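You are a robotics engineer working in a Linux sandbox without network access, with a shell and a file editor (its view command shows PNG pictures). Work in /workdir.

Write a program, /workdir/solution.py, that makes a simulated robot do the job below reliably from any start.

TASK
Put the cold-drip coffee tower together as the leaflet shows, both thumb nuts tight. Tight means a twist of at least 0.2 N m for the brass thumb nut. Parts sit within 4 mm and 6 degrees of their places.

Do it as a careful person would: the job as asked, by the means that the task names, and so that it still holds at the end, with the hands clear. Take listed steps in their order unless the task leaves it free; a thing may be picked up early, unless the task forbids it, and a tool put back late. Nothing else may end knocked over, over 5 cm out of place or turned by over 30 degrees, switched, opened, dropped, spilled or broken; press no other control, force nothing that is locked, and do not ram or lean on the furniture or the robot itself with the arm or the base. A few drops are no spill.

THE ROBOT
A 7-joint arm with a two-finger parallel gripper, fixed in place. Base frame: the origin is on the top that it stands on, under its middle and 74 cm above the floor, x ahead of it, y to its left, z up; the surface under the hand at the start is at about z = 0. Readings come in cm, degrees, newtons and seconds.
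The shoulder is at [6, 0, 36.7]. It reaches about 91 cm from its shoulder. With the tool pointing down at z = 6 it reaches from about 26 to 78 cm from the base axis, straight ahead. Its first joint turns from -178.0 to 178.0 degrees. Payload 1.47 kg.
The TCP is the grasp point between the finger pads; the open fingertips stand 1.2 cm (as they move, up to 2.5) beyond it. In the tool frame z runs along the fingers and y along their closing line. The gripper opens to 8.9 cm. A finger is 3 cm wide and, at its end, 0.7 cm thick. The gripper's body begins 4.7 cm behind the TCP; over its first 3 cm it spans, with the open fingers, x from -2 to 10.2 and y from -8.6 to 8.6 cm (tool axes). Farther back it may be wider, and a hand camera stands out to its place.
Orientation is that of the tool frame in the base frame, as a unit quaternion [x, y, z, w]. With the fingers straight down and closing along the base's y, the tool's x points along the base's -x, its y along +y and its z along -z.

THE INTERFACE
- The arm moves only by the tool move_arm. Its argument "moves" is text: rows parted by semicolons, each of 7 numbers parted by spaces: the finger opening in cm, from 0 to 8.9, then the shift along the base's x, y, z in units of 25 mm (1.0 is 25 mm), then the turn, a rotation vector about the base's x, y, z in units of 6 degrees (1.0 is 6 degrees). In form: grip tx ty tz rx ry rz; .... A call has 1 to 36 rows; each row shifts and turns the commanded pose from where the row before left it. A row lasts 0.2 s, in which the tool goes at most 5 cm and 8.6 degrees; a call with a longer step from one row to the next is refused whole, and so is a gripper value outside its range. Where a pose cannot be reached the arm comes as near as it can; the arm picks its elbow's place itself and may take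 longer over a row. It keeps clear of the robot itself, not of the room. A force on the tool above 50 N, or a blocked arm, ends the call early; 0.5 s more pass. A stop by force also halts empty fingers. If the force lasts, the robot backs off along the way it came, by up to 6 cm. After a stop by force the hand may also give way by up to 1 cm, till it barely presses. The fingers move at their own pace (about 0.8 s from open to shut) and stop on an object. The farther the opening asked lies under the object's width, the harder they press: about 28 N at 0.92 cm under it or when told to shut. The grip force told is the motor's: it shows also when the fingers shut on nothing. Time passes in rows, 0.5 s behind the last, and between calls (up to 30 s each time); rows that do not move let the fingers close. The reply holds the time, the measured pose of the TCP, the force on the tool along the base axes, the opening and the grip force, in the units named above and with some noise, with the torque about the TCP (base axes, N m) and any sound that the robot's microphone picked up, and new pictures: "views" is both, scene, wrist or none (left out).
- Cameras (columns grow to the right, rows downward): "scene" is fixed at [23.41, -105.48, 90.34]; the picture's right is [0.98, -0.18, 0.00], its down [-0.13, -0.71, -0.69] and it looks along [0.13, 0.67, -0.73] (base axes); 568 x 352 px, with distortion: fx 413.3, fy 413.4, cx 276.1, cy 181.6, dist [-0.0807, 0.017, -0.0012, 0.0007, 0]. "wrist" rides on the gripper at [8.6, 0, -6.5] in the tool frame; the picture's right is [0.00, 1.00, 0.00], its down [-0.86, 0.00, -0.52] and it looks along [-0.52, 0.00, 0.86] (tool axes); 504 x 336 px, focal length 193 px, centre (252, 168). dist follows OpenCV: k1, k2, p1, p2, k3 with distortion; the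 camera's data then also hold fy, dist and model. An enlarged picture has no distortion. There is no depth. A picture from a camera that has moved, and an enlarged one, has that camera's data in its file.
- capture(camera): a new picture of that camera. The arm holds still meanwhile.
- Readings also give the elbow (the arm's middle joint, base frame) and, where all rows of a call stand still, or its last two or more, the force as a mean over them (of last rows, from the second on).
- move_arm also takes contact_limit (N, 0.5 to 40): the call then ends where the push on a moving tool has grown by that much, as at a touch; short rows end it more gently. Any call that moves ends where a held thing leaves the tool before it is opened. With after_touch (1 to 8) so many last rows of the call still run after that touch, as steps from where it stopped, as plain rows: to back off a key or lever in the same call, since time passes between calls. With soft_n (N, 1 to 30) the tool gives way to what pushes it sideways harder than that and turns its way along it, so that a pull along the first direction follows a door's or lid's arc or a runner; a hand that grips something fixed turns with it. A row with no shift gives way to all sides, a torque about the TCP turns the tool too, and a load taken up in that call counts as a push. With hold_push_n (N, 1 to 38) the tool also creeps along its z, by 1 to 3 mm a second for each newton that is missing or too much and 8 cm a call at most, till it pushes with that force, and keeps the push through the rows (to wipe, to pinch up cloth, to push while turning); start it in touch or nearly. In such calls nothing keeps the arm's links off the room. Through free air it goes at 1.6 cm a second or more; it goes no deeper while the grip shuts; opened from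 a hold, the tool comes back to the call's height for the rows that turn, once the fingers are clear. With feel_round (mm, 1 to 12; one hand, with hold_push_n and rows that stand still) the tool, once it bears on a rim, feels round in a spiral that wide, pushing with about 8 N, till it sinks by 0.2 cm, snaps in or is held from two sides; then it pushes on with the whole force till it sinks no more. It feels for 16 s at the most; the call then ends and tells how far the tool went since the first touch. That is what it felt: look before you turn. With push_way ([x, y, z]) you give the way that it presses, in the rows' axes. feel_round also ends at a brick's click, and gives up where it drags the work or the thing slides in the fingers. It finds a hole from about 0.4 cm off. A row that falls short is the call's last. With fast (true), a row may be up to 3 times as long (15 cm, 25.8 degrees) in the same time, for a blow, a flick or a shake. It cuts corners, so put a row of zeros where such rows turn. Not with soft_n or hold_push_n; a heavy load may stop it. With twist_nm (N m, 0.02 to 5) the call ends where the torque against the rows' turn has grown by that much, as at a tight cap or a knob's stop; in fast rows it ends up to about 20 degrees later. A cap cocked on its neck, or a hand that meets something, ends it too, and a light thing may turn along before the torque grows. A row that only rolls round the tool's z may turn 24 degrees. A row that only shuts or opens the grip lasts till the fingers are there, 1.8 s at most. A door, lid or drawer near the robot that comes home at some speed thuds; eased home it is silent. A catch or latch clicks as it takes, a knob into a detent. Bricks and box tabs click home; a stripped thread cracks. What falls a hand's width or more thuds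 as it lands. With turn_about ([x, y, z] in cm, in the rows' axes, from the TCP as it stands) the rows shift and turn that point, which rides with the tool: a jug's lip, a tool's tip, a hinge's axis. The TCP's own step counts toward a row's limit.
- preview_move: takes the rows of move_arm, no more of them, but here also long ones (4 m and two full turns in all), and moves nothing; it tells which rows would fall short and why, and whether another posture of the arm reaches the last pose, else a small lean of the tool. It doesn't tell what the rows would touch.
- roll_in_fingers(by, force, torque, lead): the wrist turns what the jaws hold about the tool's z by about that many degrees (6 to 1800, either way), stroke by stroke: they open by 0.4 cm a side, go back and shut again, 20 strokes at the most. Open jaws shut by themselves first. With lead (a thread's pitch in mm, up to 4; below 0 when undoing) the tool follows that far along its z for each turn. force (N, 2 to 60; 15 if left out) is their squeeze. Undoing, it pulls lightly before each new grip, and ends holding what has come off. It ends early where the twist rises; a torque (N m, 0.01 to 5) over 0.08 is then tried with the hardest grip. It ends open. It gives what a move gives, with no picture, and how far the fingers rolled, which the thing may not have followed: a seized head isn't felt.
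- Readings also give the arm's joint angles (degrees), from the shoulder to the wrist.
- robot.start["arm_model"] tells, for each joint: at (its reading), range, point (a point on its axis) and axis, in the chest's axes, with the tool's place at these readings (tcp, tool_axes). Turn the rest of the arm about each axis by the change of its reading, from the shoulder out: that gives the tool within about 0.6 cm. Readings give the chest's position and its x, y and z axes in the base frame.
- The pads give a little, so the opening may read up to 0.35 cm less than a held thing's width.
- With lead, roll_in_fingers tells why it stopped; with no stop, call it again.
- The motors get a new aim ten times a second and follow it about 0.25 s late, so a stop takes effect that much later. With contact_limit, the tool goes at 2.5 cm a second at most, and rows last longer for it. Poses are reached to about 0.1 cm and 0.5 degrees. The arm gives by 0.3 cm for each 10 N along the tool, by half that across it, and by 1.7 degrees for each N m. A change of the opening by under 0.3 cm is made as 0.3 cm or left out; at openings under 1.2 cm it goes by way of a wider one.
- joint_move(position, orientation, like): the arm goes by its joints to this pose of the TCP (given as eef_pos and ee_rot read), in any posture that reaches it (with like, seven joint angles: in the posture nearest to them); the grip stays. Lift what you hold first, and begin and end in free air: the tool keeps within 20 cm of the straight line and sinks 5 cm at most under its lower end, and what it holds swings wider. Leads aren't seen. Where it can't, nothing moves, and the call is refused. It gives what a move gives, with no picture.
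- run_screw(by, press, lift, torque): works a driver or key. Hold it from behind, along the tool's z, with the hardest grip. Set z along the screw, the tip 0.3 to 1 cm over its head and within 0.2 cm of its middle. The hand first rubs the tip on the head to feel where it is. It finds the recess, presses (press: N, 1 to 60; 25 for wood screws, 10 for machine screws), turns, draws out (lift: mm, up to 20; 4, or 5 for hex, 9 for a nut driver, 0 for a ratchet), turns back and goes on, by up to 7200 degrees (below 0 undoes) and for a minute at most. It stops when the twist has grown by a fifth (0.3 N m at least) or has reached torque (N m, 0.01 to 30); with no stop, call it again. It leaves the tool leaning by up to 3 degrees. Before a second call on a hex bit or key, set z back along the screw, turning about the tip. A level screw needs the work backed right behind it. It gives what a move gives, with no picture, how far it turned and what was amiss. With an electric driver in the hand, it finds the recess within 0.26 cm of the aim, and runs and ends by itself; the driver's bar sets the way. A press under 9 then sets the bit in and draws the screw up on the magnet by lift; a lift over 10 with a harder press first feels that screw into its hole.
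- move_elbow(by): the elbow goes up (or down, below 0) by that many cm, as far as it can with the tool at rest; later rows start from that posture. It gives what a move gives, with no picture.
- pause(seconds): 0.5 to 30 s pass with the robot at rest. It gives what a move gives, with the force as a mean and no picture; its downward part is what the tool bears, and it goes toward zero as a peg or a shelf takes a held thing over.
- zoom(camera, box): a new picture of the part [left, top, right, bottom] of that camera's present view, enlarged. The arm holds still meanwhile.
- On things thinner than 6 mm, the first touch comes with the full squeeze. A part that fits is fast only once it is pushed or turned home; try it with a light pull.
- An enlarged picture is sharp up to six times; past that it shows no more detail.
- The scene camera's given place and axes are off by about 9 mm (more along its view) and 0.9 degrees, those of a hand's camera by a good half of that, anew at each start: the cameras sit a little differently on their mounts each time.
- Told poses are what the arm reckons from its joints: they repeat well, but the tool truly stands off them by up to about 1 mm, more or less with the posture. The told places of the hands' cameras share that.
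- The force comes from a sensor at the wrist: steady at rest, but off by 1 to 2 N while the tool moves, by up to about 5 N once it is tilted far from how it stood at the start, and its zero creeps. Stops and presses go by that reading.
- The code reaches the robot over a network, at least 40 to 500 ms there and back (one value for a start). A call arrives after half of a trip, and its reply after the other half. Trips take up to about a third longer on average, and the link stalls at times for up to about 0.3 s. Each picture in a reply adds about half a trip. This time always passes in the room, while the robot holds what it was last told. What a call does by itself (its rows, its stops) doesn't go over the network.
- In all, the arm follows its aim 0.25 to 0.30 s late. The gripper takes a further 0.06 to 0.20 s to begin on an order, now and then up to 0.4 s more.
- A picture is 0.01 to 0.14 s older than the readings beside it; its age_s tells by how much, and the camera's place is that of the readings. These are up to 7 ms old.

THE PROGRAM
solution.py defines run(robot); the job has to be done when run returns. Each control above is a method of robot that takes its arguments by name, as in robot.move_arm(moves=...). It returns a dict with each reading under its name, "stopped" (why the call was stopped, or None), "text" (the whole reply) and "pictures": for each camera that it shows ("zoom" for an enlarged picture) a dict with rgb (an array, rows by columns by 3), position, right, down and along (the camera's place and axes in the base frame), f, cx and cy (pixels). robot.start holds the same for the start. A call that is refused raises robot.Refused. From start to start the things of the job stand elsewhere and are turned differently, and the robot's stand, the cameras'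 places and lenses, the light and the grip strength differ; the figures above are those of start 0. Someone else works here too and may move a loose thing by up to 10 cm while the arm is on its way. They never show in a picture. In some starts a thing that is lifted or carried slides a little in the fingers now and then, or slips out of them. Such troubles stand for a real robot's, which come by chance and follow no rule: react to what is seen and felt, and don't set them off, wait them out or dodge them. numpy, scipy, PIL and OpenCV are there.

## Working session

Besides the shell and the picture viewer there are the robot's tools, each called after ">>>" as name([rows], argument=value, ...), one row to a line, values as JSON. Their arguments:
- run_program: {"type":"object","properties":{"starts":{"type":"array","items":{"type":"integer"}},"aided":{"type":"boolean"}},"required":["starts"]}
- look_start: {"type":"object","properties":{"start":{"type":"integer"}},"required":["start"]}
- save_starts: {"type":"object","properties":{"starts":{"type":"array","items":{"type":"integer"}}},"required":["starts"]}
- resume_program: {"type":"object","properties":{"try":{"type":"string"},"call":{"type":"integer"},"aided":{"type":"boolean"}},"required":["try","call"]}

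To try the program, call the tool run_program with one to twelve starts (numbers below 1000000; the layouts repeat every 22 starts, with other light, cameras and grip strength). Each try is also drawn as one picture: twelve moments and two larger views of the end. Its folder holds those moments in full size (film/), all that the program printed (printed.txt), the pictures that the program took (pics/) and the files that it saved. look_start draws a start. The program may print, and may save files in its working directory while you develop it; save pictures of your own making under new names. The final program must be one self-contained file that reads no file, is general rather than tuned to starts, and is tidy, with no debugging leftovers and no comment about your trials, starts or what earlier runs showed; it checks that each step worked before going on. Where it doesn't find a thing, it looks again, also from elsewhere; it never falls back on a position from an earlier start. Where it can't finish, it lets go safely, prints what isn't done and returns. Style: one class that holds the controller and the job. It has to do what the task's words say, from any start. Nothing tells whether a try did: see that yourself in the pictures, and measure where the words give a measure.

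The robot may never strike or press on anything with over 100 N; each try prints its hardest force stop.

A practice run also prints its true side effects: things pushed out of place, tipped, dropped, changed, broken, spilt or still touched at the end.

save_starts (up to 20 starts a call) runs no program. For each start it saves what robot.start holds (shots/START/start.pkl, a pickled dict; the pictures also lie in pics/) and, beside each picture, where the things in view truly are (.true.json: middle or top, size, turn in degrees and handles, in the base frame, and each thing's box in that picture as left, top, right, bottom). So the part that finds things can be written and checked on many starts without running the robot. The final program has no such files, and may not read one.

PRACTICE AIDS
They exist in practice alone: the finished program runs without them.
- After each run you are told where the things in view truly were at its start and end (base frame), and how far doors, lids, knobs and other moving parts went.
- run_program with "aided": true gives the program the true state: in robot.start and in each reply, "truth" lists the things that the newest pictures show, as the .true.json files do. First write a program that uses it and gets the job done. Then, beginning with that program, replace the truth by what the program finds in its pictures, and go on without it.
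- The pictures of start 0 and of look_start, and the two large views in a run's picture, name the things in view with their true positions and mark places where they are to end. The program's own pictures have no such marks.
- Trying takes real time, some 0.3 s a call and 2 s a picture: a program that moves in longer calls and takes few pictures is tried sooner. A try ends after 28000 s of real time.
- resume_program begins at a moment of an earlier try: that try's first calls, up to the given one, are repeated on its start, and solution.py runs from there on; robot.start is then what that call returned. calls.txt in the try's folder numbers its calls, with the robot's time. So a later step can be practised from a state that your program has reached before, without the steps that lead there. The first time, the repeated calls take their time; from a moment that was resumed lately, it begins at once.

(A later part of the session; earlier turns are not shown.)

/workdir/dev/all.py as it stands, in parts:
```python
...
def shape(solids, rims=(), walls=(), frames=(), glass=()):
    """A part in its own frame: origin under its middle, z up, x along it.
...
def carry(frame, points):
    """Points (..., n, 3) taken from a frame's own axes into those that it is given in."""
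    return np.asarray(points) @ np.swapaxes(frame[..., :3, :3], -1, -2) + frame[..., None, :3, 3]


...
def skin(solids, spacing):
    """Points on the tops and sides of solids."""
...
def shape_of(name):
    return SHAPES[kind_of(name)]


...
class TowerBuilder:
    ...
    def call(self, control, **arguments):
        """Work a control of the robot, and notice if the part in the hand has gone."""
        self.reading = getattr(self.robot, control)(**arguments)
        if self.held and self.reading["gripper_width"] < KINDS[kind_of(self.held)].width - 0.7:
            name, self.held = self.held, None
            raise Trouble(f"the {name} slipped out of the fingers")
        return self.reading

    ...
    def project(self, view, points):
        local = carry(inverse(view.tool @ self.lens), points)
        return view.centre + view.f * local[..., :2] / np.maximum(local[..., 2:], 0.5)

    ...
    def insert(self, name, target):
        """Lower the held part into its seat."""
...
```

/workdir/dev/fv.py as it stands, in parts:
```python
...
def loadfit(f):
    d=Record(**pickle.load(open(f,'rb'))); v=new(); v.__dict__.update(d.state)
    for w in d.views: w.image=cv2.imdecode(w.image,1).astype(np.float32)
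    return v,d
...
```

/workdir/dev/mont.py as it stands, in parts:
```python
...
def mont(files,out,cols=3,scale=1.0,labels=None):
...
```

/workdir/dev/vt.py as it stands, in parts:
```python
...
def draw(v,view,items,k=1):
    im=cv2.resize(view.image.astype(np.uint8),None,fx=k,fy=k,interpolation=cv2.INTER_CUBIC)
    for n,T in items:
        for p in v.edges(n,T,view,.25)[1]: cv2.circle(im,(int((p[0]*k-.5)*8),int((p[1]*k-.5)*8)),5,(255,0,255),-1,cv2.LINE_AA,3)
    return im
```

```bash
cd /workdir && cat src/c_find.py src/c_look.py
```

```text
    # ---- finding things on the table

    def flatten(self, view, image, z):
        """A view's image laid on the level plane at height z, in the map's cells, and which cells it covers."""
        covered = np.ones(image.shape[:2], np.float32)
        for x, z0, z1, hx, hy in finger_solids(view.opening):
            corners = list(itertools.product((x - hx - 0.2, x + hx + 0.2), (-hy - 0.3, hy + 0.3), (z0, z1 + 0.3)))
            if z1 > -3:
                pixels = self.project(view, carry(view.tool @ ACROSS, corners))
                cv2.fillConvexPoly(covered, cv2.convexHull(pixels.astype(np.int32)), 0)
        camera = np.array([[view.f, 0, view.centre[0] - 0.5], [0, view.f, view.centre[1] - 0.5], [0, 0, 1]])
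        cells = np.array([[CELL, 0, self.corner[0]], [0, CELL, self.corner[1]], [0, 0, z], [0, 0, 1]])
        warp = dict(M=camera @ inverse(view.tool @ self.lens)[:3] @ cells, dsize=(MAP_SIZE, MAP_SIZE),
                    flags=cv2.INTER_LINEAR | cv2.WARP_INVERSE_MAP)
        eye, (rows, columns) = self.eye(view), np.ogrid[:MAP_SIZE, :MAP_SIZE]
        near = np.hypot(self.corner[0] + CELL * columns - eye[0], self.corner[1] + CELL * rows - eye[1])
        return (cv2.warpPerspective(image, borderMode=cv2.BORDER_REPLICATE, **warp),
                (cv2.warpPerspective(covered, **warp) > 0.99) & (near < 1.3 * (eye[2] - z)))

    def edge_map(self, views, z, maps):
        """The edges that the views agree on at height z; maps keeps those worked out before."""
        if z not in maps:
            flat = [self.flatten(view, view.image, z) for view in views]
            maps[z] = (sum(edge_field(image, 0.8, 2.5) * covered[..., None] for image, covered in flat)
                       / sum((covered for _, covered in flat), 0.7)[..., None]).astype(np.float32)
        return maps[z]

    def spots(self, name, yaws, views, maps):
        """Where on the table the level edges of an upright part match best."""
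        points, ways = outline(shape_of(name), 1000 * EZ, 0.2)
        keep = (np.abs(ways[:, 2]) < 0.8) & (points[:, 2] < 10)
        points, ways, levels = points[keep], ways[keep], np.round(points[keep, 2] / 0.7) * 0.7
        half = int(np.linalg.norm(points[:, :2], axis=1).max() / CELL) + 2
        scores = np.zeros((len(yaws), MAP_SIZE, MAP_SIZE), np.float32)
        for score, yaw in zip(scores, yaws):
            cells = np.round(carry(turn(EZ, yaw), points)[:, 1::-1] / CELL).astype(int) + half
            doubled = 2 * (np.arctan2(ways[:, 1], ways[:, 0]) + np.radians(yaw + 90))
            for z in np.unique(levels):
                for channel, weights in enumerate((np.cos(doubled), np.sin(doubled))):
                    kernel = np.zeros((2 * half + 1, 2 * half + 1), np.float32)
                    np.add.at(kernel, tuple(cells[levels == z].T), weights[levels == z] / len(points))
                    score += cv2.filter2D(self.edge_map(views, z, maps)[..., channel], -1, kernel)
        return [pose([*(self.corner + CELL * np.array([column, row])), 0])
                @ turn(EZ, yaws[scores[:, row, column].argmax()]) for row, column in highest(scores.max(axis=0), 8)]

    def tint(self, name, place, views):
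        """A part's colour against the grey table round it: lightness, red over green, blue over green (logs)."""
        model = shape_of(name)
        points = carry(place, skin(model.solids, 0.7) * [0.7, 0.7, 1])
        reach = np.linalg.norm((points - points.mean(axis=0))[:, :2], axis=1).max() / 0.7
        around = np.concatenate([(reach + out) * circle(24) for out in (1, 2.5, 4)]) + points.mean(axis=0) * [1, 1, 0]
        tints = []
        for view in views:
            inner, outer = points[self.shown(view, points, name, place)], around[self.shown(view, around)]
            if len(inner) > len(points) / 8 and len(outer) > 12:
                own, table = (np.log(sample(view.image, self.project(view, p)) + 5) @ TINT_AXES for p in (inner, outer))
                greyest = np.argsort(np.linalg.norm(table[:, 1:] - [-0.1, 0.03], axis=1))[:len(table) // 2]
                tints.append(np.median(own, axis=0) - np.median(table[greyest], axis=0))
        return np.median(tints, axis=0) if tints else np.full(3, 9.0)

    def valve_spots(self, views):
        """Places for the valve, lying or leaning, with its knob at a brass patch that no other part explains."""
        cells = self.corner + CELL * np.moveaxis(np.indices((MAP_SIZE, MAP_SIZE))[::-1], 0, -1)
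        tints = [np.log(view.image + 5) @ TINT_AXES for view in views]
        brass = [np.clip(-t[..., 2] - 2 * np.abs(t[..., 1] - 0.12), 0, 0.3).astype(np.float32) for t in tints]
        for height in (1.1, 2.6, 4.1, 5.6):
            flat = [self.flatten(view, image, height) for view, image in zip(views, brass)]
            agreed = sum(image * covered for image, covered in flat) / sum((covered for _, covered in flat), 0.7)
            agreed = cv2.GaussianBlur(agreed, (0, 0), 1.5) - cv2.GaussianBlur(agreed, (0, 0), 5)
            for name, at in self.parts.items():
                if name in ("stand", "cup", "nut 1", "nut 2"):
                    local = carry(inverse(at), np.dstack([cells, 0 * agreed + 1]))
                    agreed[depth_in(shape_of(name).solids[1], local * [1, 1, 2.7 if name == "cup" else 1]) < 0.7] = 0
            for peak in highest(agreed, 5 if height < 2 else 2):
                knob = pose([*cells[tuple(peak)], height])
                tilt = turn(EY, np.degrees(np.arccos((height - 0.15) / 7.9))) @ pose(-7.9 * EZ)
                nearest = sorted(views, key=lambda view: np.linalg.norm(self.eye(view) - knob[:3, 3]))[:5]
                yield self.search("valve", knob @ turn(EZ, np.arange(0, 360, 7.5)) @ tilt,
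                                  grid((EX, 0.6, 0.3), (EY, 0.6, 0.3)), nearest, 0.3)

    def find(self, name, views, maps):
        """Where the views show a loose part, or None."""
        part, best, found = KINDS[kind_of(name)], 0.49, None
        if name == "valve":
            places = self.valve_spots(views)
        else:
            places = self.spots(name, np.arange(0, part.period, 6) if part.period else [0], views, maps)
        for place in places:
            place, share = self.refine(name, place, views, self.freedom(name, place), slack=(0.3, 0.12))
            taken = any(depth_in(solid, carry(inverse(at) @ place, [[0, 0, 0.6]]))[0] < 0.5
                        for other, at in self.parts.items() if name not in ("valve", "holder") and other != name
                        for solid in shape_of(other).solids)
            if share > best and not taken:
                odd = np.linalg.norm((self.tint(name, place, views) - part.tint) * [0.45, 1, 0.8])
                score = share - 2 * max(odd - 0.12 - 0.25 * np.linalg.norm(part.tint[1:]), 0)
                if score > best:
                    best, found = score, place
        return found

    def freedom(self, name, place):
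        """The twists along which a part that rests on something is fitted."""
        if name == "valve":
            return np.r_[np.eye(6)[:2], np.c_[np.zeros((2, 3)), place[:3, :2].T]]
        return LEVEL if KINDS[kind_of(name)].period else LEVEL[:2]

    def find_stand(self, views):
        """Find the stand by its ring and its posts, and fit the camera's seat on the hand to it."""
        for spot in self.spots("stand", [0], views, {}):
            nearest = sorted(views, key=lambda view: np.linalg.norm(self.eye(view) - spot[:3, 3]))[:4]
            place = self.search("stand", spot @ turn(EZ, np.arange(0, 180, 5)),
                                grid((EX, 1.2, 0.4), (EY, 1.2, 0.4)), nearest, 0.4)
            place, share = self.refine("stand", place, views, LEVEL, True, (0.6, 0.6, 0.3, 0.15, 0.08))
            if share > 0.65 and np.linalg.norm((self.lens - LENS)[:3, 3]) < 3:
                return place
            self.lens = LENS
        return None

    def find_clutter(self, views):
        """Points on whatever else stands about: the heights at which the views agree on its pattern."""
        heights, agreement = np.arange(0, 30, 0.7), []
        greys = [view.image.mean(axis=2) for view in views]
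        for z in heights:
            total = squares = count = 0
            for view, grey in zip(views, greys):
                image, covered = self.flatten(view, grey, z)
                pattern = cv2.GaussianBlur(image, (0, 0), 0.7) - cv2.GaussianBlur(image, (0, 0), 2)
                pattern *= covered / np.sqrt(cv2.GaussianBlur(pattern ** 2, (0, 0), 2) + 2.5 ** 2)
                total, squares, count = total + pattern, squares + pattern ** 2, count + covered
            agreement.append(cv2.GaussianBlur((total ** 2 - squares) / (count * (count - 1) + 4), (0, 0), 2))
        height = heights[np.argmax(agreement, axis=0)]
        smooth = ndimage.maximum_filter(height, 3) - ndimage.minimum_filter(height, 3) < 3
        patches, _ = ndimage.label((np.max(agreement, axis=0) > 0.27) & smooth)
        keep = (patches > 0) & (np.bincount(patches.ravel())[patches] > 60) & (height > 2)
        rows, columns = 3 * np.argwhere(keep[::3, ::3]).T
        points = np.c_[self.corner + CELL * np.c_[columns, rows], height[rows, columns]]
        known = np.concatenate([self.obstacles(), OWN_BODY])
        return points[cKDTree(known[:, :2]).query(points[:, :2])[0] > 3.5]

    # ---- looking

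    def look(self):
        return self.as_view(self.robot.capture(camera="wrist")["pictures"]["wrist"])

    def close_up(self, points, margin=0.8):
        """An enlarged picture of what lies round the points."""
        wide = Record(tool=self.tool, f=WIDE_F, centre=WIDE_SIZE / 2)
        pixels = self.project(wide, points).clip(0, WIDE_SIZE)
        span = np.ptp(pixels, axis=0) + 2 * margin * self.pixels_per_cm(wide, np.mean(points, axis=0))
        size = np.clip(np.ceil((span / [3, 2]).max()), 28, 168) * np.array([3, 2])
        corner = np.clip((pixels.min(axis=0) + pixels.max(axis=0) - size) / 2, 0, WIDE_SIZE - size)
        box = [int(value) for value in (*corner, *(corner + size))]
        return self.as_view(self.robot.zoom(camera="wrist", box=box)["pictures"]["zoom"])

    def view_of(self, name, place, margin=0.8):
        return self.close_up(carry(place, skin(shape_of(name).solids, 1.5)), margin)

    def look_from(self, stations):
        """A wide picture from each station (in polar terms) that the arm can get to."""
        views = []
        for station in stations:
            try:
                self.travel(from_polar(station))
            except Trouble:
                continue
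            self.call("pause", seconds=0.5)
            views.append(self.look())
        return views

    def survey(self):
        """Find the stand, the loose parts and what else is in the way."""
        scene = self.robot.start["pictures"]["scene"]
        gaze = scene["position"] - scene["along"] * scene["position"][2] / scene["along"][2]
        bearing, side = to_polar(pose(gaze))[1], np.sign(np.cross(gaze, scene["position"])[2])
        self.corner = gaze[:2] - CELL * MAP_SIZE / 2
        self.leave_start(bearing + 10 * side)
        rounds = ([(radius, bearing + side * aside, 38, 0, -lean, spin) for radius, aside, lean, spin in stations]
                  for stations in SURVEY_ROUNDS)
        views = []
        for stations in rounds:
            views += self.look_from(stations)
            if "stand" not in self.parts:
                if (stand := self.find_stand(views)) is None:
                    continue
                self.parts["stand"], self.corner = stand, stand[:2, 3] - CELL * MAP_SIZE / 2
                views += self.calibrate(views)
            maps = {}
            for name in sorted(set(STEPS) - set(self.parts) | {"holder"}, key=lambda name: (name == "valve", name)):
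                if (place := self.find(name, views, maps)) is not None:
                    self.parts[name] = place
            if set(STEPS) < set(self.parts):
                break
        if "stand" not in self.parts:
            raise Trouble("the stand was not found")
        self.yard = ConvexHull(self.obstacles()[:, :2]).equations
        self.clutter = self.find_clutter(views)

    def leave_start(self, bearing):
        """Rise, swing over the work, and bring the elbow up over the arm."""
        start = self.here()
        over = np.array([42, bearing, 40, 0, 0, start[5]])
        self.follow(sweep([start, np.r_[start[:2], max(start[2], 40), start[3:]], over, over * [1, 1, 1, 1, 1, 0]]))
        self.raise_elbow()

    def raise_elbow(self):
        tool = self.tool
        try:
            self.call("joint_move", position=tool[:3, 3].tolist(), like=posture(tool).joints.tolist(),
                      orientation=Rotation.from_matrix(tool[:3, :3]).as_quat().tolist())
        except self.robot.Refused:
            self.call("move_elbow", by=30)

    def calibrate(self, earlier):
        """Look at the stand from three sides, and fit its place and the camera's seat to all views."""
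        radius, bearing = to_polar(self.parts["stand"])[:2]
        wide, close = [], []
        for spin in (0, -120, 120):
            wide += self.look_from([(radius, bearing, 31, 0, 0, spin)])
            close.append(self.view_of("stand", self.parts["stand"]))
        self.parts["stand"], _ = self.refine("stand", self.parts["stand"], earlier + wide + close, LEVEL, True,
                                             (0.3, 0.15, 0.08, 0.04, 0.03))
        return wide

    def inspect(self, name):
        """Measure a loose part from close by. False if it is not where it was."""
        place = self.parts[name]
        self.call("pause", seconds=0.5)
        view = self.view_of(name, place, 2.0)
        turns = [0] if name != "valve" and not KINDS[kind_of(name)].period else (0, -3, 3)
        place = self.search(name, nudge(place, np.outer(turns, LEVEL[2])), grid((EX, 1, 0.1), (EY, 1, 0.1)), [view], 0.15)
        place, share = self.refine(name, place, [view], self.freedom(name, place))
        if share > 0.45:
            self.parts[name] = place
        return share > 0.45

    def relocate(self, name, near):
        """Find a part that has gone from a place, looking from more and more sides."""
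        self.parts.pop(name, None)
        radius, bearing = to_polar(near)[:2]
        views = []
        for spread in (7, 16, 28):
            stations = [(np.clip(radius + out * spread - 2, 34, 76), bearing + np.degrees(aside * spread / max(radius, 30)),
                         36, 0, -np.clip(radius - 20, 0, 35), 0) for out, aside in ((-1, 0), (0, 1), (1, 0), (0, -1))]
            views += self.look_from(stations)
            if (place := self.find(name, views, {})) is not None:
                self.parts[name] = place
                return
        raise Trouble(f"the {name} was not found")

    def measure_held(self):
        """Measure how the part sits in the hand."""
        view = self.view_of(self.held, self.tool @ self.in_hand)
        axes = view.tool[:3, :3].T
        place = view.tool @ self.in_hand
        pivot = (view.tool @ pose(2 * EZ))[:3, 3]
        freedom = np.r_[np.c_[axes, np.zeros((3, 3))], [np.r_[np.radians(np.cross(axes[1], place[:3, 3] - pivot)), axes[1]]]]
        fitted, share = self.refine(self.held, place, [view], freedom, slack=(0.25, 0.12, 0.06, 0.03))
        if share > 0.4:
            self.in_hand = inverse(view.tool) @ fitted
        return share

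    def measure_base(self, name, around):
        """Measure a part of the tower from where the hand is."""
        view = self.close_up(around)
        place, share = self.refine(name, self.parts[name], [view], self.freedom(name, self.parts[name]))
        if share > 0.4:
            self.parts[name] = place
        return share
```

```bash
cd /workdir && cat src/c_plan.py src/c_job.py dev/hook.py dev/vt.py dev/fv.py dev/t_plan.py; ls runs runs/012_start12 runs/012_start12/fit
```

```text
    # ---- choosing grasps

    def strain(self, name, tools, opening, rises):
        """What speaks against working at each tool pose, to be come to from straight above; inf where it can't be."""
        cloud, cost = self.obstacles(without=name), np.zeros(len(tools))
        for rise in rises:
            arm = posture(raised(tools, rise))
            joints = np.abs(arm.joints)
            cost[(arm.spare < 0.25) | (joints[:, 6] > 160) | (arm.joints[:, 5] < -85)] = np.inf
            cost += (np.maximum(1.5 - arm.spare, 0) + (joints[:, 6] / 180) ** 2 + (joints[:, 4] / 90) ** 2
                     + (arm.swivel[:, 0] / 30) ** 2) / len(rises)
        open_to = np.isfinite(cost)
        if open_to.any():
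            tools = tools[open_to]
            gap = np.min([self.clearance(raised(tools, rise), opening, cloud)[0] for rise in rises], axis=0)
            height = self.clearance(tools, KINDS[kind_of(name)].width, cloud[:0])[1]
            bulk = carry(tools, [[10, 0, -8], [0, 7, -6], [0, -7, -6], [0, 0, -15], [0, 0, -25]])
            outside = (bulk[..., :2] @ self.yard[:, :2].T + self.yard[:, 2]).max(axis=2)
            astray = np.maximum(outside - 0.3 * bulk[..., 2], 0).max(axis=1)
            cost[open_to] += np.where((gap > 0.2) & (height > 0.1), 1.5 * np.maximum(2 - gap, 0) ** 2 + astray / 5, np.inf)
        return cost

    def choose_grasp(self, name, targets, rises, upright=False):
        """The best way to take a part to one of targets: its place as turned for the grip, the grip, the target."""
        part, best = KINDS[kind_of(name)], Record(cost=np.inf)
        places = self.parts[name] @ turns_of(name)
        for cost, grip in grips_for(name):
            if cost >= best.cost:
                break
            if upright and grip[2, 2] > -0.99:
                continue
            taking = self.strain(name, places @ grip, min(part.width + 2, OPEN), (0, HOVER / 2, HOVER))
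            for other, tool in self.failed:
                taking += 4 * (other == name) * (np.abs(places @ grip - tool)[:, :3] * [4, 4, 4, 0.5] < 1).all(axis=(1, 2))
            if cost + taking.min() < best.cost:
                setting = self.strain(name, targets @ grip, part.width + 1.2, rises)
                if (total := cost + taking.min() + setting.min()) < best.cost:
                    best = Record(cost=total, place=places[taking.argmin()], grip=grip, target=targets[setting.argmin()])
        return best

    def free_places(self, name):
        """Places on the table, between the parts and well within reach, where a part may be put down."""
        stand = self.parts["stand"][:3, 3]
        spots = stand + grid((EX, 40, 1.5), (EY, 40, 1.5))
        radius = np.linalg.norm((spots - SHOULDER)[:, :2], axis=1)
        spots = spots[(radius > 30) & (radius < 66) & ((spots[:, :2] @ self.yard[:, :2].T + self.yard[:, 2]).max(axis=1) < 0)]
        rest = VALVE_LYING if name == "valve" else np.eye(4)
        body = carry(rest, skin(shape_of(name).solids, 1.5)) * [1, 1, 0]
        centre = (body.max(axis=0) + body.min(axis=0)) / 2
        places = (pose(spots)[:, None] @ turn(EZ, np.arange(0, 360, 15)) @ pose(-centre)).reshape(-1, 4, 4)
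        feet = carry(places, body - 0)[..., :2]
        cloud = np.concatenate([self.obstacles(without=name), OWN_BODY])
        room = cKDTree(cloud[:, :2]).query(feet, distance_upper_bound=7)[0].min(axis=1).clip(0, 7)
        room -= np.maximum((feet @ self.yard[:, :2].T + self.yard[:, 2]).max(axis=(1, 2)) - 1, 0) * 2
        room -= np.linalg.norm(places[:, :3, 3] - self.parts[name][:3, 3], axis=1) / 30
        return places[np.argsort(-room)[:150:2]] @ rest

    # ---- the job

    def seats(self, name):
        """The poses, all alike, that a part is to have in the tower."""
        base, offset = STEPS[name]
        return self.parts[base] @ pose(offset) @ turns_of(name)

    def take(self, name, plan):
        """Pick a part up as planned. False if it has moved meanwhile, so that a new plan is needed."""
        part, before = KINDS[kind_of(name)], self.parts[name]
        self.set_grip(part.width + 2)
        self.travel(raised(plan.place @ plan.grip, HOVER))
        if not self.inspect(name):
            self.relocate(name, before)
            return False
        moved = twist_between(before, self.parts[name])
        if np.linalg.norm(moved[:3]) > 0.7 or np.linalg.norm(moved[3:]) > 5:
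            return False
        tool = self.parts[name] @ inverse(before) @ plan.place @ plan.grip
        self.failed.append((name, tool))
        if not self.in_reach(self.line(tool, 1.0)):
            return False
        self.slide(raised(tool, HOVER - 0.5))
        if not self.slide(tool, 0.5, contact_limit=6):
            self.slide(raised(self.tool, HOVER))
            raise Trouble(f"the hand met something on its way down to the {name}")
        self.settle(tool)
        self.set_grip(part.width - 1.2)
        if abs(self.reading["gripper_width"] - part.width + 0.1) > 0.45:
            self.set_grip(part.width + 2)
            self.slide(raised(self.tool, HOVER))
            raise Trouble(f"the fingers did not close on the {name}")
        self.failed.pop()
        self.held, self.in_hand = name, inverse(self.tool) @ tool @ inverse(plan.grip)
        del self.parts[name]
        self.measure_held()
        path = raised(self.tool, np.arange(0, HOVER + 0.1, 1))
        gap = self.clearance(path, part.width, self.obstacles(), (name, self.in_hand))[0]
        blocked = np.flatnonzero(gap < min(gap[0] - 0.3, 0.5))
        self.follow(path[:max(blocked[0] - 1, 3)] if len(blocked) else path)
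        return True

    def let_go(self, place):
        """Open the fingers and draw the hand up off the part, which stays at place."""
        name, self.held = self.held, None
        self.parts[name] = place
        self.set_grip(KINDS[kind_of(name)].width + 1.2)
        self.slide(raised(self.tool, HOVER))

    def put_down(self, place):
        """Set the held part on the table."""
        self.travel(raised(place, HOVER) @ inverse(self.in_hand))
        self.call("pause", seconds=0.5)
        self.measure_held()
        self.slide(raised(place, 1.2) @ inverse(self.in_hand), 1.0)
        self.slide(raised(place, -0.1) @ inverse(self.in_hand), 0.2, contact_limit=4)
        self.let_go(place)

    def fetch(self, name):
        """Pick a part up in a way that suits its seat, first moving it to where that can be done if need be."""
        part = KINDS[kind_of(name)]
        rises = np.unique([part.drop, *np.arange(part.drop, part.entry, 3), part.entry + 3])
        for _ in range(8):
            plan = self.choose_grasp(name, self.seats(name), rises, upright=kind_of(name) == "nut")
            direct = plan.cost < 6
            if not direct:
                detour = self.choose_grasp(name, self.free_places(name), (0, HOVER))
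                direct = plan.cost <= detour.cost + 6
                plan = plan if direct else detour
            if not np.isfinite(plan.cost):
                raise Trouble(f"there is no way to take the {name}")
            if self.take(name, plan):
                if direct:
                    return plan.target
                self.put_down(plan.target)
        raise Trouble(f"the {name} could not be picked up")

    def insert(self, name, target):
        """Lower the held part into its seat."""
        part, (base, _) = KINDS[kind_of(name)], STEPS[name]
        seat = inverse(self.parts[base]) @ target
        self.travel(raised(target, part.entry + 3) @ inverse(self.in_hand))
        for attempt in range(4):
            for _ in range(2):
                self.settle(raised(self.parts[base] @ seat, part.entry + 0.8) @ inverse(self.in_hand))
                self.measure_held()
                mouth = carry(raised(self.parts[base] @ seat, part.entry), skin(shape_of(name).solids, 1.5) * [1, 1, 0])
                self.measure_base(base, np.r_[mouth, mouth + 4 * circle(len(mouth))])
            target = self.parts[base] @ seat
            self.settle(raised(target, part.entry + 0.8) @ inverse(self.in_hand))
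            if kind_of(name) == "nut":
                self.slide(raised(target, part.entry - 0.3) @ inverse(self.in_hand), 0.1, contact_limit=3)
                return
            self.slide(raised(target, part.drop - 0.1) @ inverse(self.in_hand), 0.3, contact_limit=5)
            short = (self.tool @ self.in_hand)[2, 3] - target[2, 3] - part.drop
            if short < min(0.3, part.entry / 2):
                self.let_go(target)
                return
            self.slide(raised(self.tool, part.entry + 0.8 - short - part.drop))
        raise Trouble(f"the {name} does not go into its seat")

    def tighten(self, name, target):
        self.held = None
        self.parts[name] = target
        for _ in range(6):
            reply = self.call("roll_in_fingers", by=1800, force=15, torque=0.28, lead=1.25)
            print(reply["text"])
            if "twist" in reply["text"] or reply["stopped"]:
                break
        self.set_grip(KINDS["nut"].width + 1.2)
        self.slide(raised(self.tool, HOVER))

    def check(self, name):
        self.call("pause", seconds=0.5)
        view = self.view_of(name, self.parts[name])
        freedom = np.r_[self.freedom(name, self.parts[name]), np.eye(6)[2:3]]
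        place, share = self.refine(name, self.parts[name], [view], freedom)
        return share, twist_between(self.parts[name], place)

    def fit(self, name):
        if name not in self.parts:
            self.relocate(name, self.parts["stand"])
        target = self.fetch(name)
        self.insert(name, target)
        if kind_of(name) == "nut":
            self.tighten(name, target)
        self.check(name)

    def build(self):
        if not self.parts:
            self.survey()
        for name in STEPS:
            if name not in self.done:
                self.fit(name)
                self.done.append(name)


def run(robot):
    TowerBuilder(robot).build()
# development instrumentation, appended to the program by build.py
import pickle as _pk, time as _time, traceback as _tb, os as _os, json as _json
_NAMES={'coffee tower stand':'stand','clear beaker':'beaker','dark shelf':'dark shelf','amber grounds cup':'cup','coffee filter':'filter','pale shelf':'pale shelf','blue water tank':'tank','wooden tank lid':'lid','brass drip valve':'valve','brass thumb nut':'nut','wooden valve holder':'holder'}
class _Proxy:
    def __init__(s,robot,n=0): s._r=robot; s.n=n; s.start=robot.start; s.Refused=robot.Refused; s.log=open('log.txt','w'); s.truth=robot.start.get('truth'); s.t0=_time.time(); s.raw=open('raw.txt','w'); s.pic=None
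    def __getattr__(s,name):
        def f(**kw):
            s.n+=1
            try: r=getattr(s._r,name)(**kw)
            except s._r.Refused as e:
                s.say('REFUSED',name,e); raise
            if r.get('truth'): s.truth=r['truth']
            a={k:(v if k!='moves' else f'{v.count(";")+1} rows {v.split(";")[-1]}') for k,v in kw.items()}
            print(s.n,name,a,{k:r.get(k) for k in ('time','eef_pos','contact_force','moment','gripper_width','gripper_force','joint angles','stopped') if r.get(k) is not None},r['text'] if name in('roll_in_fingers',) or 'sound' in r['text'] or 'would fall short' in r else '',file=s.raw,flush=True)
            if r.get('stopped'): s.say('  stopped:',name,r['stopped'],r['contact_force'])
            if 'would fall short' in r: s.say('  short:',r['text'][:260].replace('\n',' '))
            return r
        return f
    def say(s,*a): print(f'[{s.n} {_time.time()-s.t0:.0f}s]',*a,file=s.log,flush=True)
def _f(a,d=2): return '['+' '.join(f'{v:.{d}f}' for v in np.ravel(a))+']'
def _wrap(name,after):
    orig=getattr(TowerBuilder,name,None)
    if orig is None: return
    def f(self,*a,**k):
        old=Record(parts=dict(self.parts),in_hand=self.in_hand,tool=self.tool,t=_time.time(),held=self.held)
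        r=orig(self,*a,**k); m=after(self,old,r,*a,**k)
        if m: self.robot.say(name,m)
        return r
    setattr(TowerBuilder,name,f)
def _state(s): return {k:v for k,v in s.__dict__.items() if k not in('robot','reading')}
def _ck(s,tag): _pk.dump((s.robot.n,_state(s)),open(f'ck_{s.robot.n}_{tag.replace(" ","")}.pkl','wb'))
_ref=TowerBuilder.refine
def _refine(s,name,place,views,freedom,*a,**k):
    r=_ref(s,name,place,views,freedom,*a,**k); s.robot.last=r
    if len(views)<=3 and views and views[-1].f>200:
        _os.makedirs('fit',exist_ok=True)
        vs=[Record(**{**v.__dict__,'image':cv2.imencode('.png',v.image.astype(np.uint8))[1],'fields':{}}) for v in views]
        _pk.dump(dict(name=name,start=place,place=r[0],share=r[1],views=vs,freedom=freedom,state=_state(s),truth=s.robot.truth),open(f'fit/{s.robot.n:04d}_{name.replace(" ","")}.pkl','wb'))
    return r
TowerBuilder.refine=_refine
_fc=TowerBuilder.find_clutter
def _clut(s,views):
    _pk.dump((s.robot.start.get('truth'),_state(s),[Record(**{**v.__dict__,'image':v.image.astype(np.uint8),'fields':{}}) for v in views]),open('survey.pkl','wb')); return _fc(s,views)
TowerBuilder.find_clutter=_clut
_wrap('survey',lambda s,o,r:(_ck(s,'survey'),f'lens {_f(twist_between(LENS,s.lens))} missing {set(STEPS)-set(s.parts)} clutter {len(s.clutter)}')[1])
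_wrap('choose_grasp',lambda s,o,r,n,*a,**k:f'{n} cost {r.cost:.1f} {_time.time()-o.t:.0f}s '+(f'pick {_f(to_polar(r.place@r.grip),0)} put {_f(to_polar(r.target@r.grip),0)} grip {_f(r.grip[:3,3],1)}' if np.isfinite(r.cost) else ''))
_wrap('inspect',lambda s,o,r,n:f'{n} {r} q{s.robot.last[1]:.2f} {_f(twist_between(o.parts[n],s.robot.last[0]))}')
_wrap('relocate',lambda s,o,r,n,*a:f'{n} {_f(s.parts[n][:3,3])}')
_wrap('measure_held',lambda s,o,r,*a,**k:f'q{s.robot.last[1]:.2f} {_f(twist_between(o.in_hand,s.in_hand))} w{s.reading["gripper_width"]}')
_wrap('measure_base',lambda s,o,r,n,*a,**k:f'{n} q{s.robot.last[1]:.2f} {_f(twist_between(o.parts[n],s.parts[n]))}')
_wrap('settle',lambda s,o,r,g,*a,**k:f'{_f(twist_between(g,s.tool))} j3 {s.reading["joint angles"][2]:.0f}' if _os.path.exists('/workdir/dev/verbose') else None)
_wrap('let_go',lambda s,o,r,p,*a,**k:f'{o.held} at {_f(twist_between(p,o.tool@o.in_hand))}')
_wrap('check',lambda s,o,r,n,*a,**k:f'{n} {r if not isinstance(r,tuple) else ""} q{s.robot.last[1]:.2f} {_f(twist_between(o.parts[n],s.robot.last[0]))}')
_wrap('fetch',lambda s,o,r,n:None)
_fit=TowerBuilder.fit
def _fit2(s,name):
    _ck(s,name); s.robot.say('=====',name,'t',s.reading['time']); return _fit(s,name)
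TowerBuilder.fit=_fit2
_ti=Trouble.__init__
def _tinit(e,*a): _ti(e,*a); _P and _P[0].say('TROUBLE',*a)
Trouble.__init__=_tinit; _P=[]
def run(robot):
    b=TowerBuilder(_Proxy(robot)); _P[:]=[b.robot]
    if robot.start.get('time',0)>0:
        b.robot.n,st=_pk.load(open(open('/workdir/dev/resume').read().strip(),'rb')); b.__dict__.update(st)
    try: b.build()
    except Exception: b.robot.say(_tb.format_exc()); _ck(b,'crash')
    b.robot.say('END',b.done,'t',b.reading['time'])
import sys,pickle,json,glob,time,os
sys.path.insert(0,'/workdir/dev')
from mont import mont
ORDER=('geo','hand','job','c_head','c_motion','c_vision','c_find','c_look','c_plan','c_job')
src=''.join(open(f'/workdir/src/{n}.py').read() for n in ORDER if os.path.exists(f'/workdir/src/{n}.py'))
exec(compile(src,'/workdir/dev/all.py','exec')); open('/workdir/dev/all.py','w').write(src)
NAMES={'coffee tower stand':'stand','clear beaker':'beaker','dark shelf':'dark shelf','amber grounds cup':'cup','coffee filter':'filter','pale shelf':'pale shelf','blue water tank':'tank','wooden tank lid':'lid','brass drip valve':'valve','brass thumb nut':'nut','wooden valve holder':'holder'}
def truth_of(things):
    out={};k=0
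    for t in things:
        n=NAMES.get(t['name'])
        if not n: continue
        if n=='nut': k+=1; n=f'nut {k}'
        c=np.array(t['centre'],float)
        if n=='valve': out[n]=pose(c)@turn(EZ,t['yaw']+VOFF)@turn(EY,t['tilt'])@pose([0,0,-4.35])
        else: out[n]=pose(c-[0,0,t['size'][2]/2 if c[2]-t['size'][2]/2>.15 else c[2]])@turn(EZ,t['yaw'])
    return out
VOFF=-90
def new():
    return TowerBuilder(Record(start={'gripper_width':8.88}))
def draw(v,view,items,k=1):
    im=cv2.resize(view.image.astype(np.uint8),None,fx=k,fy=k,interpolation=cv2.INTER_CUBIC)
    for n,T in items:
        for p in v.edges(n,T,view,.25)[1]: cv2.circle(im,(int((p[0]*k-.5)*8),int((p[1]*k-.5)*8)),5,(255,0,255),-1,cv2.LINE_AA,3)
    return im
import sys; sys.path.insert(0,'/workdir/dev')
from vt import *
def loadfit(f):
    d=Record(**pickle.load(open(f,'rb'))); v=new(); v.__dict__.update(d.state)
    for w in d.views: w.image=cv2.imdecode(w.image,1).astype(np.float32)
    return v,d
if __name__=='__main__':
    run=sys.argv[1]; ims=[]; lab=[]
    for n in sys.argv[4:]:
        for f in sorted(glob.glob(f'/workdir/runs/{run}/fit/{int(n):04d}_*')):
            v,d=loadfit(f); ims.append(draw(v,d.views[-1],[(d.name,d.place)],1.5)); lab.append(f'{n} {d.name} {d.share:.2f}')
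    mont(ims,'/workdir/v/a.png',int(sys.argv[2]),float(sys.argv[3])/1.5,lab)
import sys; sys.path.insert(0,'/workdir/dev')
from vt import *
_f=lambda a,d=0:'['+' '.join(f'{v:.{d}f}' for v in np.ravel(a))+']'
for s in map(int,sys.argv[1:]):
    v=new(); th=json.load(open(f'/workdir/shots/{s}/pics/000_scene.true.json'))['things']; v.parts=truth_of(th)
    v.parts['valve'][2,3]=0.15
    v.yard=ConvexHull(v.obstacles()[:,:2]).equations
    for t in th:
        if t['name']=='leaflet': pass
    print('start',s); t0=time.time()
    for n in STEPS:
        if n not in v.parts: print('  no',n); v.parts[n]=v.seats(n)[0]; continue
        part=KINDS[kind_of(n)]; rises = np.unique([part.drop, *np.arange(part.drop, part.entry, 3), part.entry + 3])
        for k in range(2):
            r=v.choose_grasp(n,v.seats(n),rises,upright=kind_of(n)=='nut'); tag=''
            if r.cost>=12 and k==0:
                d=v.choose_grasp(n,v.free_places(n),(0,7))
                if r.cost>d.cost+4: tag=f'DETOUR({r.cost:.0f})'; r=d
            if r.cost>3 or k or tag: print(f'  {n} {tag} {r.cost:.1f}',f'pick {_f(to_polar(r.place@r.grip))} put {_f(to_polar(r.target@r.grip))} grip {_f(r.grip[:3,3],1)}' if np.isfinite(r.cost) else '')
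            if not tag: break
            v.parts[n]=r.target
        v.parts[n]=v.seats(n)[0]
    print('  ',round(time.time()-t0),'s')
runs:
002_start1
003_start1
004_start1
005_start1
006_start1
007_start18
008_start18
009_start0
009_start13
009_start15
009_start16
009_start3
009_start8
010_start0
010_start10
010_start12
010_start9
011_start12
011_start18
011_start2
011_start6
012_start12

runs/012_start12:
calls.txt
ck_127_darkshelf.pkl
ck_186_cup.pkl
ck_246_filter.pkl
ck_369_crash.pkl
ck_65_beaker.pkl
ck_65_survey.pkl
film
film.png
fit
log.txt
pics
printed.txt
raw.txt
solution.py
survey.pkl

runs/012_start12/fit:
0070_beaker.pkl
0085_beaker.pkl
0099_beaker.pkl
0100_stand.pkl
0111_beaker.pkl
0112_stand.pkl
0127_beaker.pkl
0132_darkshelf.pkl
0139_darkshelf.pkl
0145_darkshelf.pkl
0146_stand.pkl
0149_darkshelf.pkl
0150_stand.pkl
0165_darkshelf.pkl
0166_stand.pkl
0169_darkshelf.pkl
0170_stand.pkl
0186_darkshelf.pkl
0191_cup.pkl
0206_cup.pkl
0218_cup.pkl
0219_darkshelf.pkl
0230_cup.pkl
0231_darkshelf.pkl
0246_cup.pkl
0251_filter.pkl
0266_filter.pkl
0280_filter.pkl
0281_cup.pkl
0284_filter.pkl
0285_cup.pkl
0298_filter.pkl
0299_cup.pkl
0304_filter.pkl
0305_cup.pkl
0320_filter.pkl
0321_cup.pkl
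0332_filter.pkl
0333_cup.pkl
0356_filter.pkl
0357_cup.pkl
0360_filter.pkl
0361_cup.pkl
```

View /workdir/start0/pics/000_scene.png

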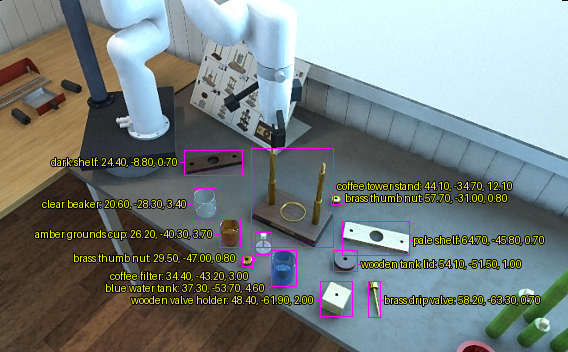

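```bash
cd /workdir && grep -v settle runs/012_start12/log.txt | head -80; cat runs/012_start12/printed.txt | head; rm -f v/a.png; python3 dev/fv.py 012_start12 3 1 70 85 127 191 206 246 251 266 280
```

```text
[65 89s] survey lens [-0.22 -0.13 -0.93 -0.08 0.23 -0.09] missing set() clutter 472
[65 89s] ===== beaker t 69.2
[65 89s] choose_grasp beaker cost 1.0 1s pick [42 -43 6 -0 0 -29] put [28 -81 8 -0 -0 52] grip [0.0 0.0 5.9]
[70 108s] inspect beaker True q0.63 [-0.05 -0.02 0.00 0.00 0.00 0.00]
[85 119s] measure_held q0.75 [-0.56 -0.06 0.26 0.00 -2.18 -0.00] w5.81
[99 146s] measure_held q0.81 [0.34 -0.01 -0.14 -0.00 1.39 0.00] w5.81
[100 146s] measure_base stand q0.91 [0.02 0.07 0.00 0.00 0.00 -0.10]
[111 159s] measure_held q0.81 [-0.02 -0.00 0.01 0.00 -0.12 -0.00] w5.81
[112 159s] measure_base stand q0.91 [0.02 -0.06 0.00 0.00 0.00 0.14]
[123 175s]   stopped: move_arm stopped in row 5: the force on the tool changed by as much as was asked; the commanded pose now lies on the row's line, as far along as the tool got [-0.2, -0.2, -0.5]
[125 178s] let_go beaker at [0.07 -0.01 -0.02 -0.19 -0.17 0.02]
[127 179s] check beaker  q0.80 [0.12 -0.12 -0.00 0.00 0.00 0.00]
[127 179s] ===== dark shelf t 163.4
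[127 182s] choose_grasp dark shelf cost 3.7 3s pick [63 -83 3 -9 -18 -25] put [29 -72 14 20 -4 79] grip [4.3 0.0 2.8]
[132 191s] inspect dark shelf True q0.86 [0.01 -0.03 0.00 0.00 0.00 -0.05]
[139 198s] measure_held q0.76 [-0.11 -0.02 -0.01 -0.00 -0.17 -0.00] w5.59
[145 213s] measure_held q0.73 [-0.02 -0.02 0.01 -0.00 0.17 0.00] w5.59
[146 214s] measure_base stand q0.00 [0.00 0.00 0.00 0.00 0.00 0.00]
[149 216s] measure_held q0.72 [0.00 0.00 -0.00 -0.00 -0.03 0.00] w5.59
[150 216s] measure_base stand q0.00 [0.00 0.00 0.00 0.00 0.00 0.00]
[161 231s]   stopped: move_arm stopped in row 15: the force on the tool changed by as much as was asked; the commanded pose now lies on the row's line, as far along as the tool got [-0.3, 0.1, 0.4]
[165 234s] measure_held q0.73 [-0.00 0.00 0.00 -0.00 0.03 0.00] w5.59
[166 234s] measure_base stand q0.00 [0.00 0.00 0.00 0.00 0.00 0.00]
[169 237s] measure_held q0.72 [0.00 -0.00 0.00 -0.00 -0.01 0.00] w5.59
[170 237s] measure_base stand q0.00 [0.00 0.00 0.00 0.00 0.00 0.00]
[184 256s] let_go dark shelf at [0.00 0.02 0.78 -0.22 0.10 0.07]
[186 257s] check dark shelf  q0.81 [0.02 0.03 -0.07 0.00 0.00 0.13]
[186 257s] ===== cup t 242.2
[186 257s] choose_grasp cup cost 0.1 0s pick [44 -74 7 -0 -0 2] put [28 -81 17 -0 -0 51] grip [0.0 0.0 6.7]
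[191 263s] inspect cup True q0.66 [0.04 -0.07 0.00 0.00 0.00 0.00]
[206 272s] measure_held q0.86 [-0.38 -0.00 0.15 -0.00 -1.21 -0.00] w4.92
[218 288s] measure_held q0.81 [-0.01 0.00 0.00 0.00 0.00 0.00] w4.92
[219 288s] measure_base dark shelf q0.82 [0.04 0.01 0.00 0.00 0.00 -0.17]
[230 298s] measure_held q0.81 [0.00 -0.00 -0.00 -0.00 0.01 -0.00] w4.92
[231 298s] measure_base dark shelf q0.83 [0.01 0.02 0.00 0.00 0.00 0.01]
[244 313s] let_go cup at [-0.04 -0.02 -0.07 -0.10 -0.08 0.35]
[246 315s] check cup  q0.94 [0.06 -0.09 -0.17 0.00 0.00 0.00]
[246 315s] ===== filter t 310.6
[246 317s] choose_grasp filter cost 4.7 2s pick [57 -67 7 -0 0 -29] put [28 -81 20 -0 -0 15] grip [0.0 0.0 7.2]
[251 321s] inspect filter True q0.88 [0.02 0.04 0.00 0.00 0.00 0.00]
[266 329s] measure_held q0.68 [-0.48 0.05 1.36 -0.00 9.29 -0.00] w1.37
[280 342s] measure_held q0.64 [-0.06 -0.01 0.48 -0.00 6.26 0.00] w1.37
[281 342s] measure_base cup q0.71 [0.08 -0.03 0.00 0.00 0.00 0.00]
[284 345s] measure_held q0.62 [-0.05 -0.00 0.20 -0.00 1.83 -0.00] w1.37
[285 345s] measure_base cup q0.77 [-0.03 0.01 0.00 0.00 0.00 0.00]
[288 349s]   stopped: move_arm stopped in row 10: the force on the tool changed by as much as was asked; the commanded pose now lies on the row's line, as far along as the tool got [0.0, -0.3, -0.4]
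[298 359s] measure_held q0.45 [-0.90 0.11 1.53 -0.00 2.77 -0.00] w1.37
[299 359s] measure_base cup q0.71 [-0.22 -0.10 0.00 0.00 0.00 0.00]
[304 364s] measure_held q0.48 [-0.15 -0.00 0.22 0.00 2.52 0.00] w1.37
[305 365s] measure_base cup q0.77 [0.02 0.04 0.00 0.00 0.00 0.00]
[308 372s]   stopped: move_arm stopped in row 15: the force on the tool changed by as much as was asked; the commanded pose now lies on the row's line, as far along as the tool got [0.1, -0.1, -0.3]
[320 382s] measure_held q0.55 [-0.34 -0.13 0.38 0.00 -3.31 -0.00] w1.37
[321 383s] measure_base cup q0.70 [-0.04 0.04 0.00 0.00 0.00 0.00]
[332 390s] measure_held q0.57 [0.13 0.11 -0.51 0.00 -3.91 -0.00] w1.37
[333 390s] measure_base cup q0.73 [0.00 0.05 0.00 0.00 0.00 0.00]
[344 400s]   stopped: move_arm stopped in row 16: the force on the tool changed by as much as was asked; the commanded pose now lies on the row's line, as far along as the tool got [0.0, -0.1, -0.3]
[356 410s] measure_held q0.49 [-0.46 0.04 0.53 -0.00 3.28 0.00] w1.37
[357 411s] measure_base cup q0.72 [-0.03 0.03 0.00 0.00 0.00 0.00]
[360 413s] measure_held q0.50 [0.16 -0.05 -0.36 0.00 0.08 0.00] w1.37
[361 414s] measure_base cup q0.74 [-0.01 0.00 0.00 0.00 0.00 0.00]
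[368 420s]   stopped: move_arm stopped in row 17: the force on the tool changed by as much as was asked; the commanded pose now lies on the row's line, as far along as the tool got [0.1, 0.1, -0.3]
[369 421s] TROUBLE the filter does not go into its seat
[369 421s] Traceback (most recent call last):
  File "solution.py", line 1184, in run
    try: b.build()
         ~~~~~~~^^
  File "solution.py", line 1111, in build
    self.fit(name)
    ~~~~~~~~^^^^^^
  File "solution.py", line 1175, in _fit2
    _ck(s,name); s.robot.say('=====',name,'t',s.reading['time']); return _fit(s,name)
                                                                         ~~~~^^^^^^^^
  File "solution.py", line 1101, in fit
    self.insert(name, target)
    ~~~~~~~~~~~^^^^^^^^^^^^^^
  File "solution.py", line 1077, in insert
    raise Trouble(f"the {name} does not go into its seat")
<run_path>.Trouble: the filter does not go into its seat

[369 421s] END ['beaker', 'dark shelf', 'cup'] t 444.0
```

View /workdir/v/a.png

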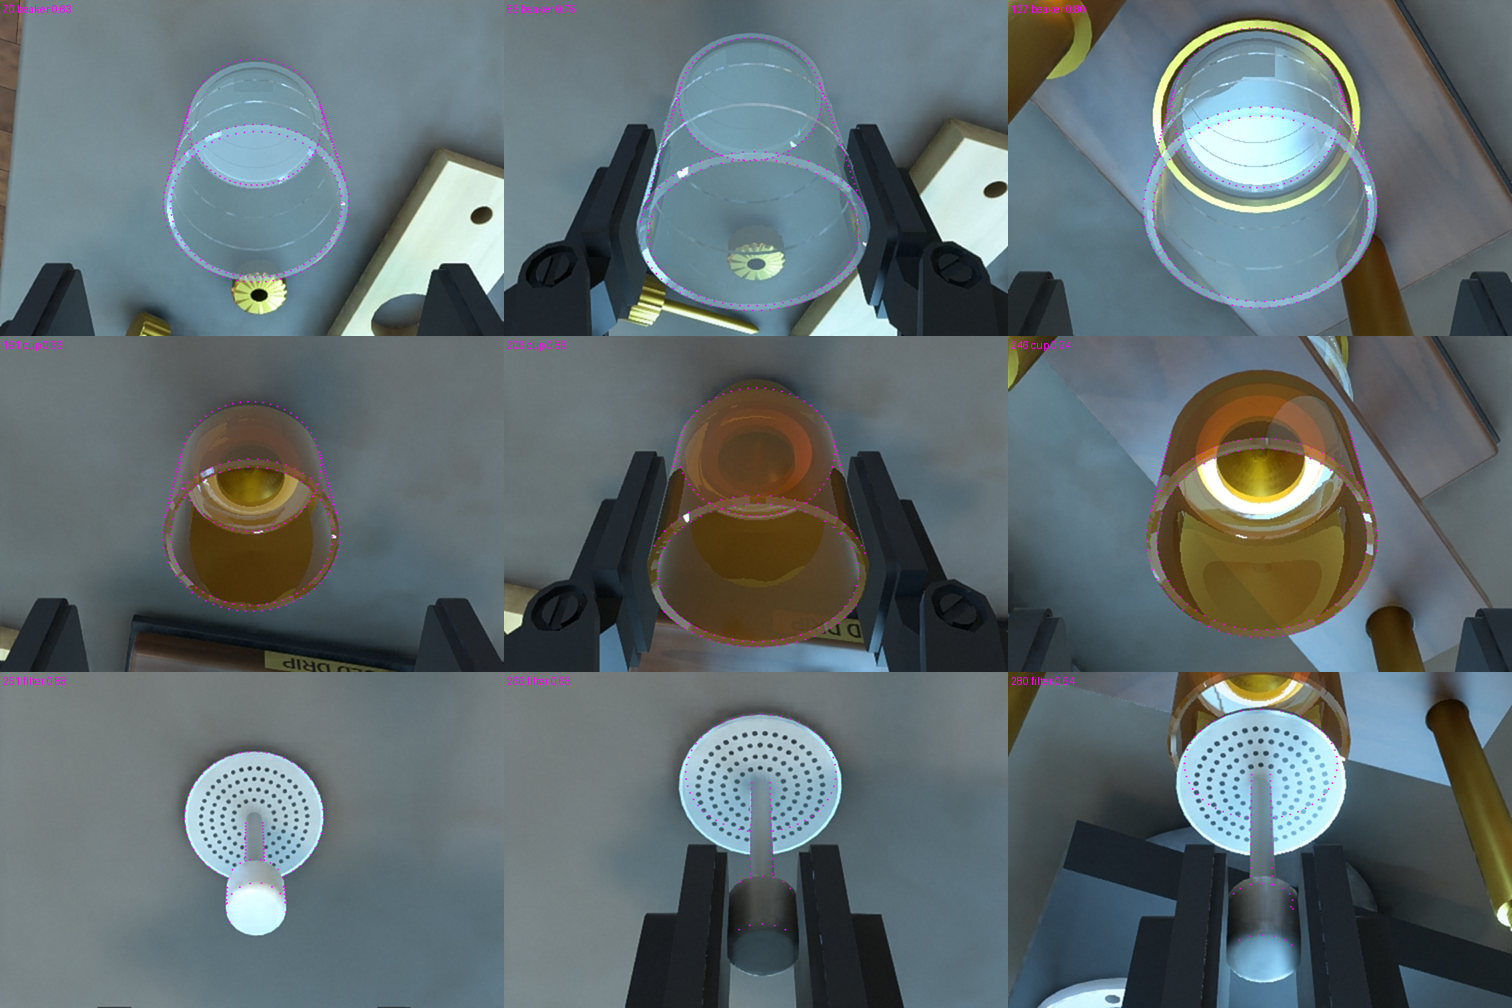

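```bash
cd /workdir && cat dev/mont.py && cat > dev/fz.py <<'E'
import sys; sys.path.insert(0,'/workdir/dev')
from fv import *
# fz.py cols scale run:call[:s]  -> crops around the part
ims=[];lab=[]
for a in sys.argv[3:]:
    run,n,*o=a.split(':')
    for f in sorted(glob.glob(f'/workdir/runs/{run}*/fit/{int(n):04d}_*')):
        v,d=loadfit(f); w=d.views[-1]; T=d.start if 's' in o else d.place; k=float(sys.argv[2])
        im=draw(v,w,[] if 'n' in o else [(d.name,T)],k)
        p=v.project(w,carry(T,skin(shape_of(d.name).solids,1.)))*k
        a0=np.clip(p.min(0)-25,0,None).astype(int); a1=(p.max(0)+25).astype(int)
        ims.append(im[a0[1]:a1[1],a0[0]:a1[0]]); lab.append(f'{n} {d.name} {d.share:.2f}')
H=max(i.shape[0] for i in ims); W=max(i.shape[1] for i in ims)
ims=[np.pad(i,((0,H-i.shape[0]),(0,W-i.shape[1]),(0,0))) for i in ims]
mont(ims,'/workdir/v/a.png',int(sys.argv[1]),1,lab)
E
rm -f v/a.png; python3 dev/fz.py 2 3 012:251 012:266:s
```

```text
import sys
from PIL import Image, ImageDraw
def mont(files,out,cols=3,scale=1.0,labels=None):
    ims=[Image.open(f).convert('RGB') if isinstance(f,str) else Image.fromarray(f).convert("RGB") for f in files]
    w=int(max(i.width for i in ims)*scale);h=int(max(i.height for i in ims)*scale)
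    rows=(len(ims)+cols-1)//cols
    M=Image.new('RGB',(w*cols,h*rows))
    for k,i in enumerate(ims):
        i=i.resize((int(i.width*scale),int(i.height*scale)),Image.LANCZOS)
        ImageDraw.Draw(i).text((3,3),labels[k] if labels else (files[k][-30:] if isinstance(files[k],str) else str(k)),fill=(255,0,255))
        M.paste(i,((k%cols)*w,(k//cols)*h))
    M.save(out)
if __name__=='__main__':
    mont(sys.argv[4:],sys.argv[1],int(sys.argv[2]),float(sys.argv[3]))
```

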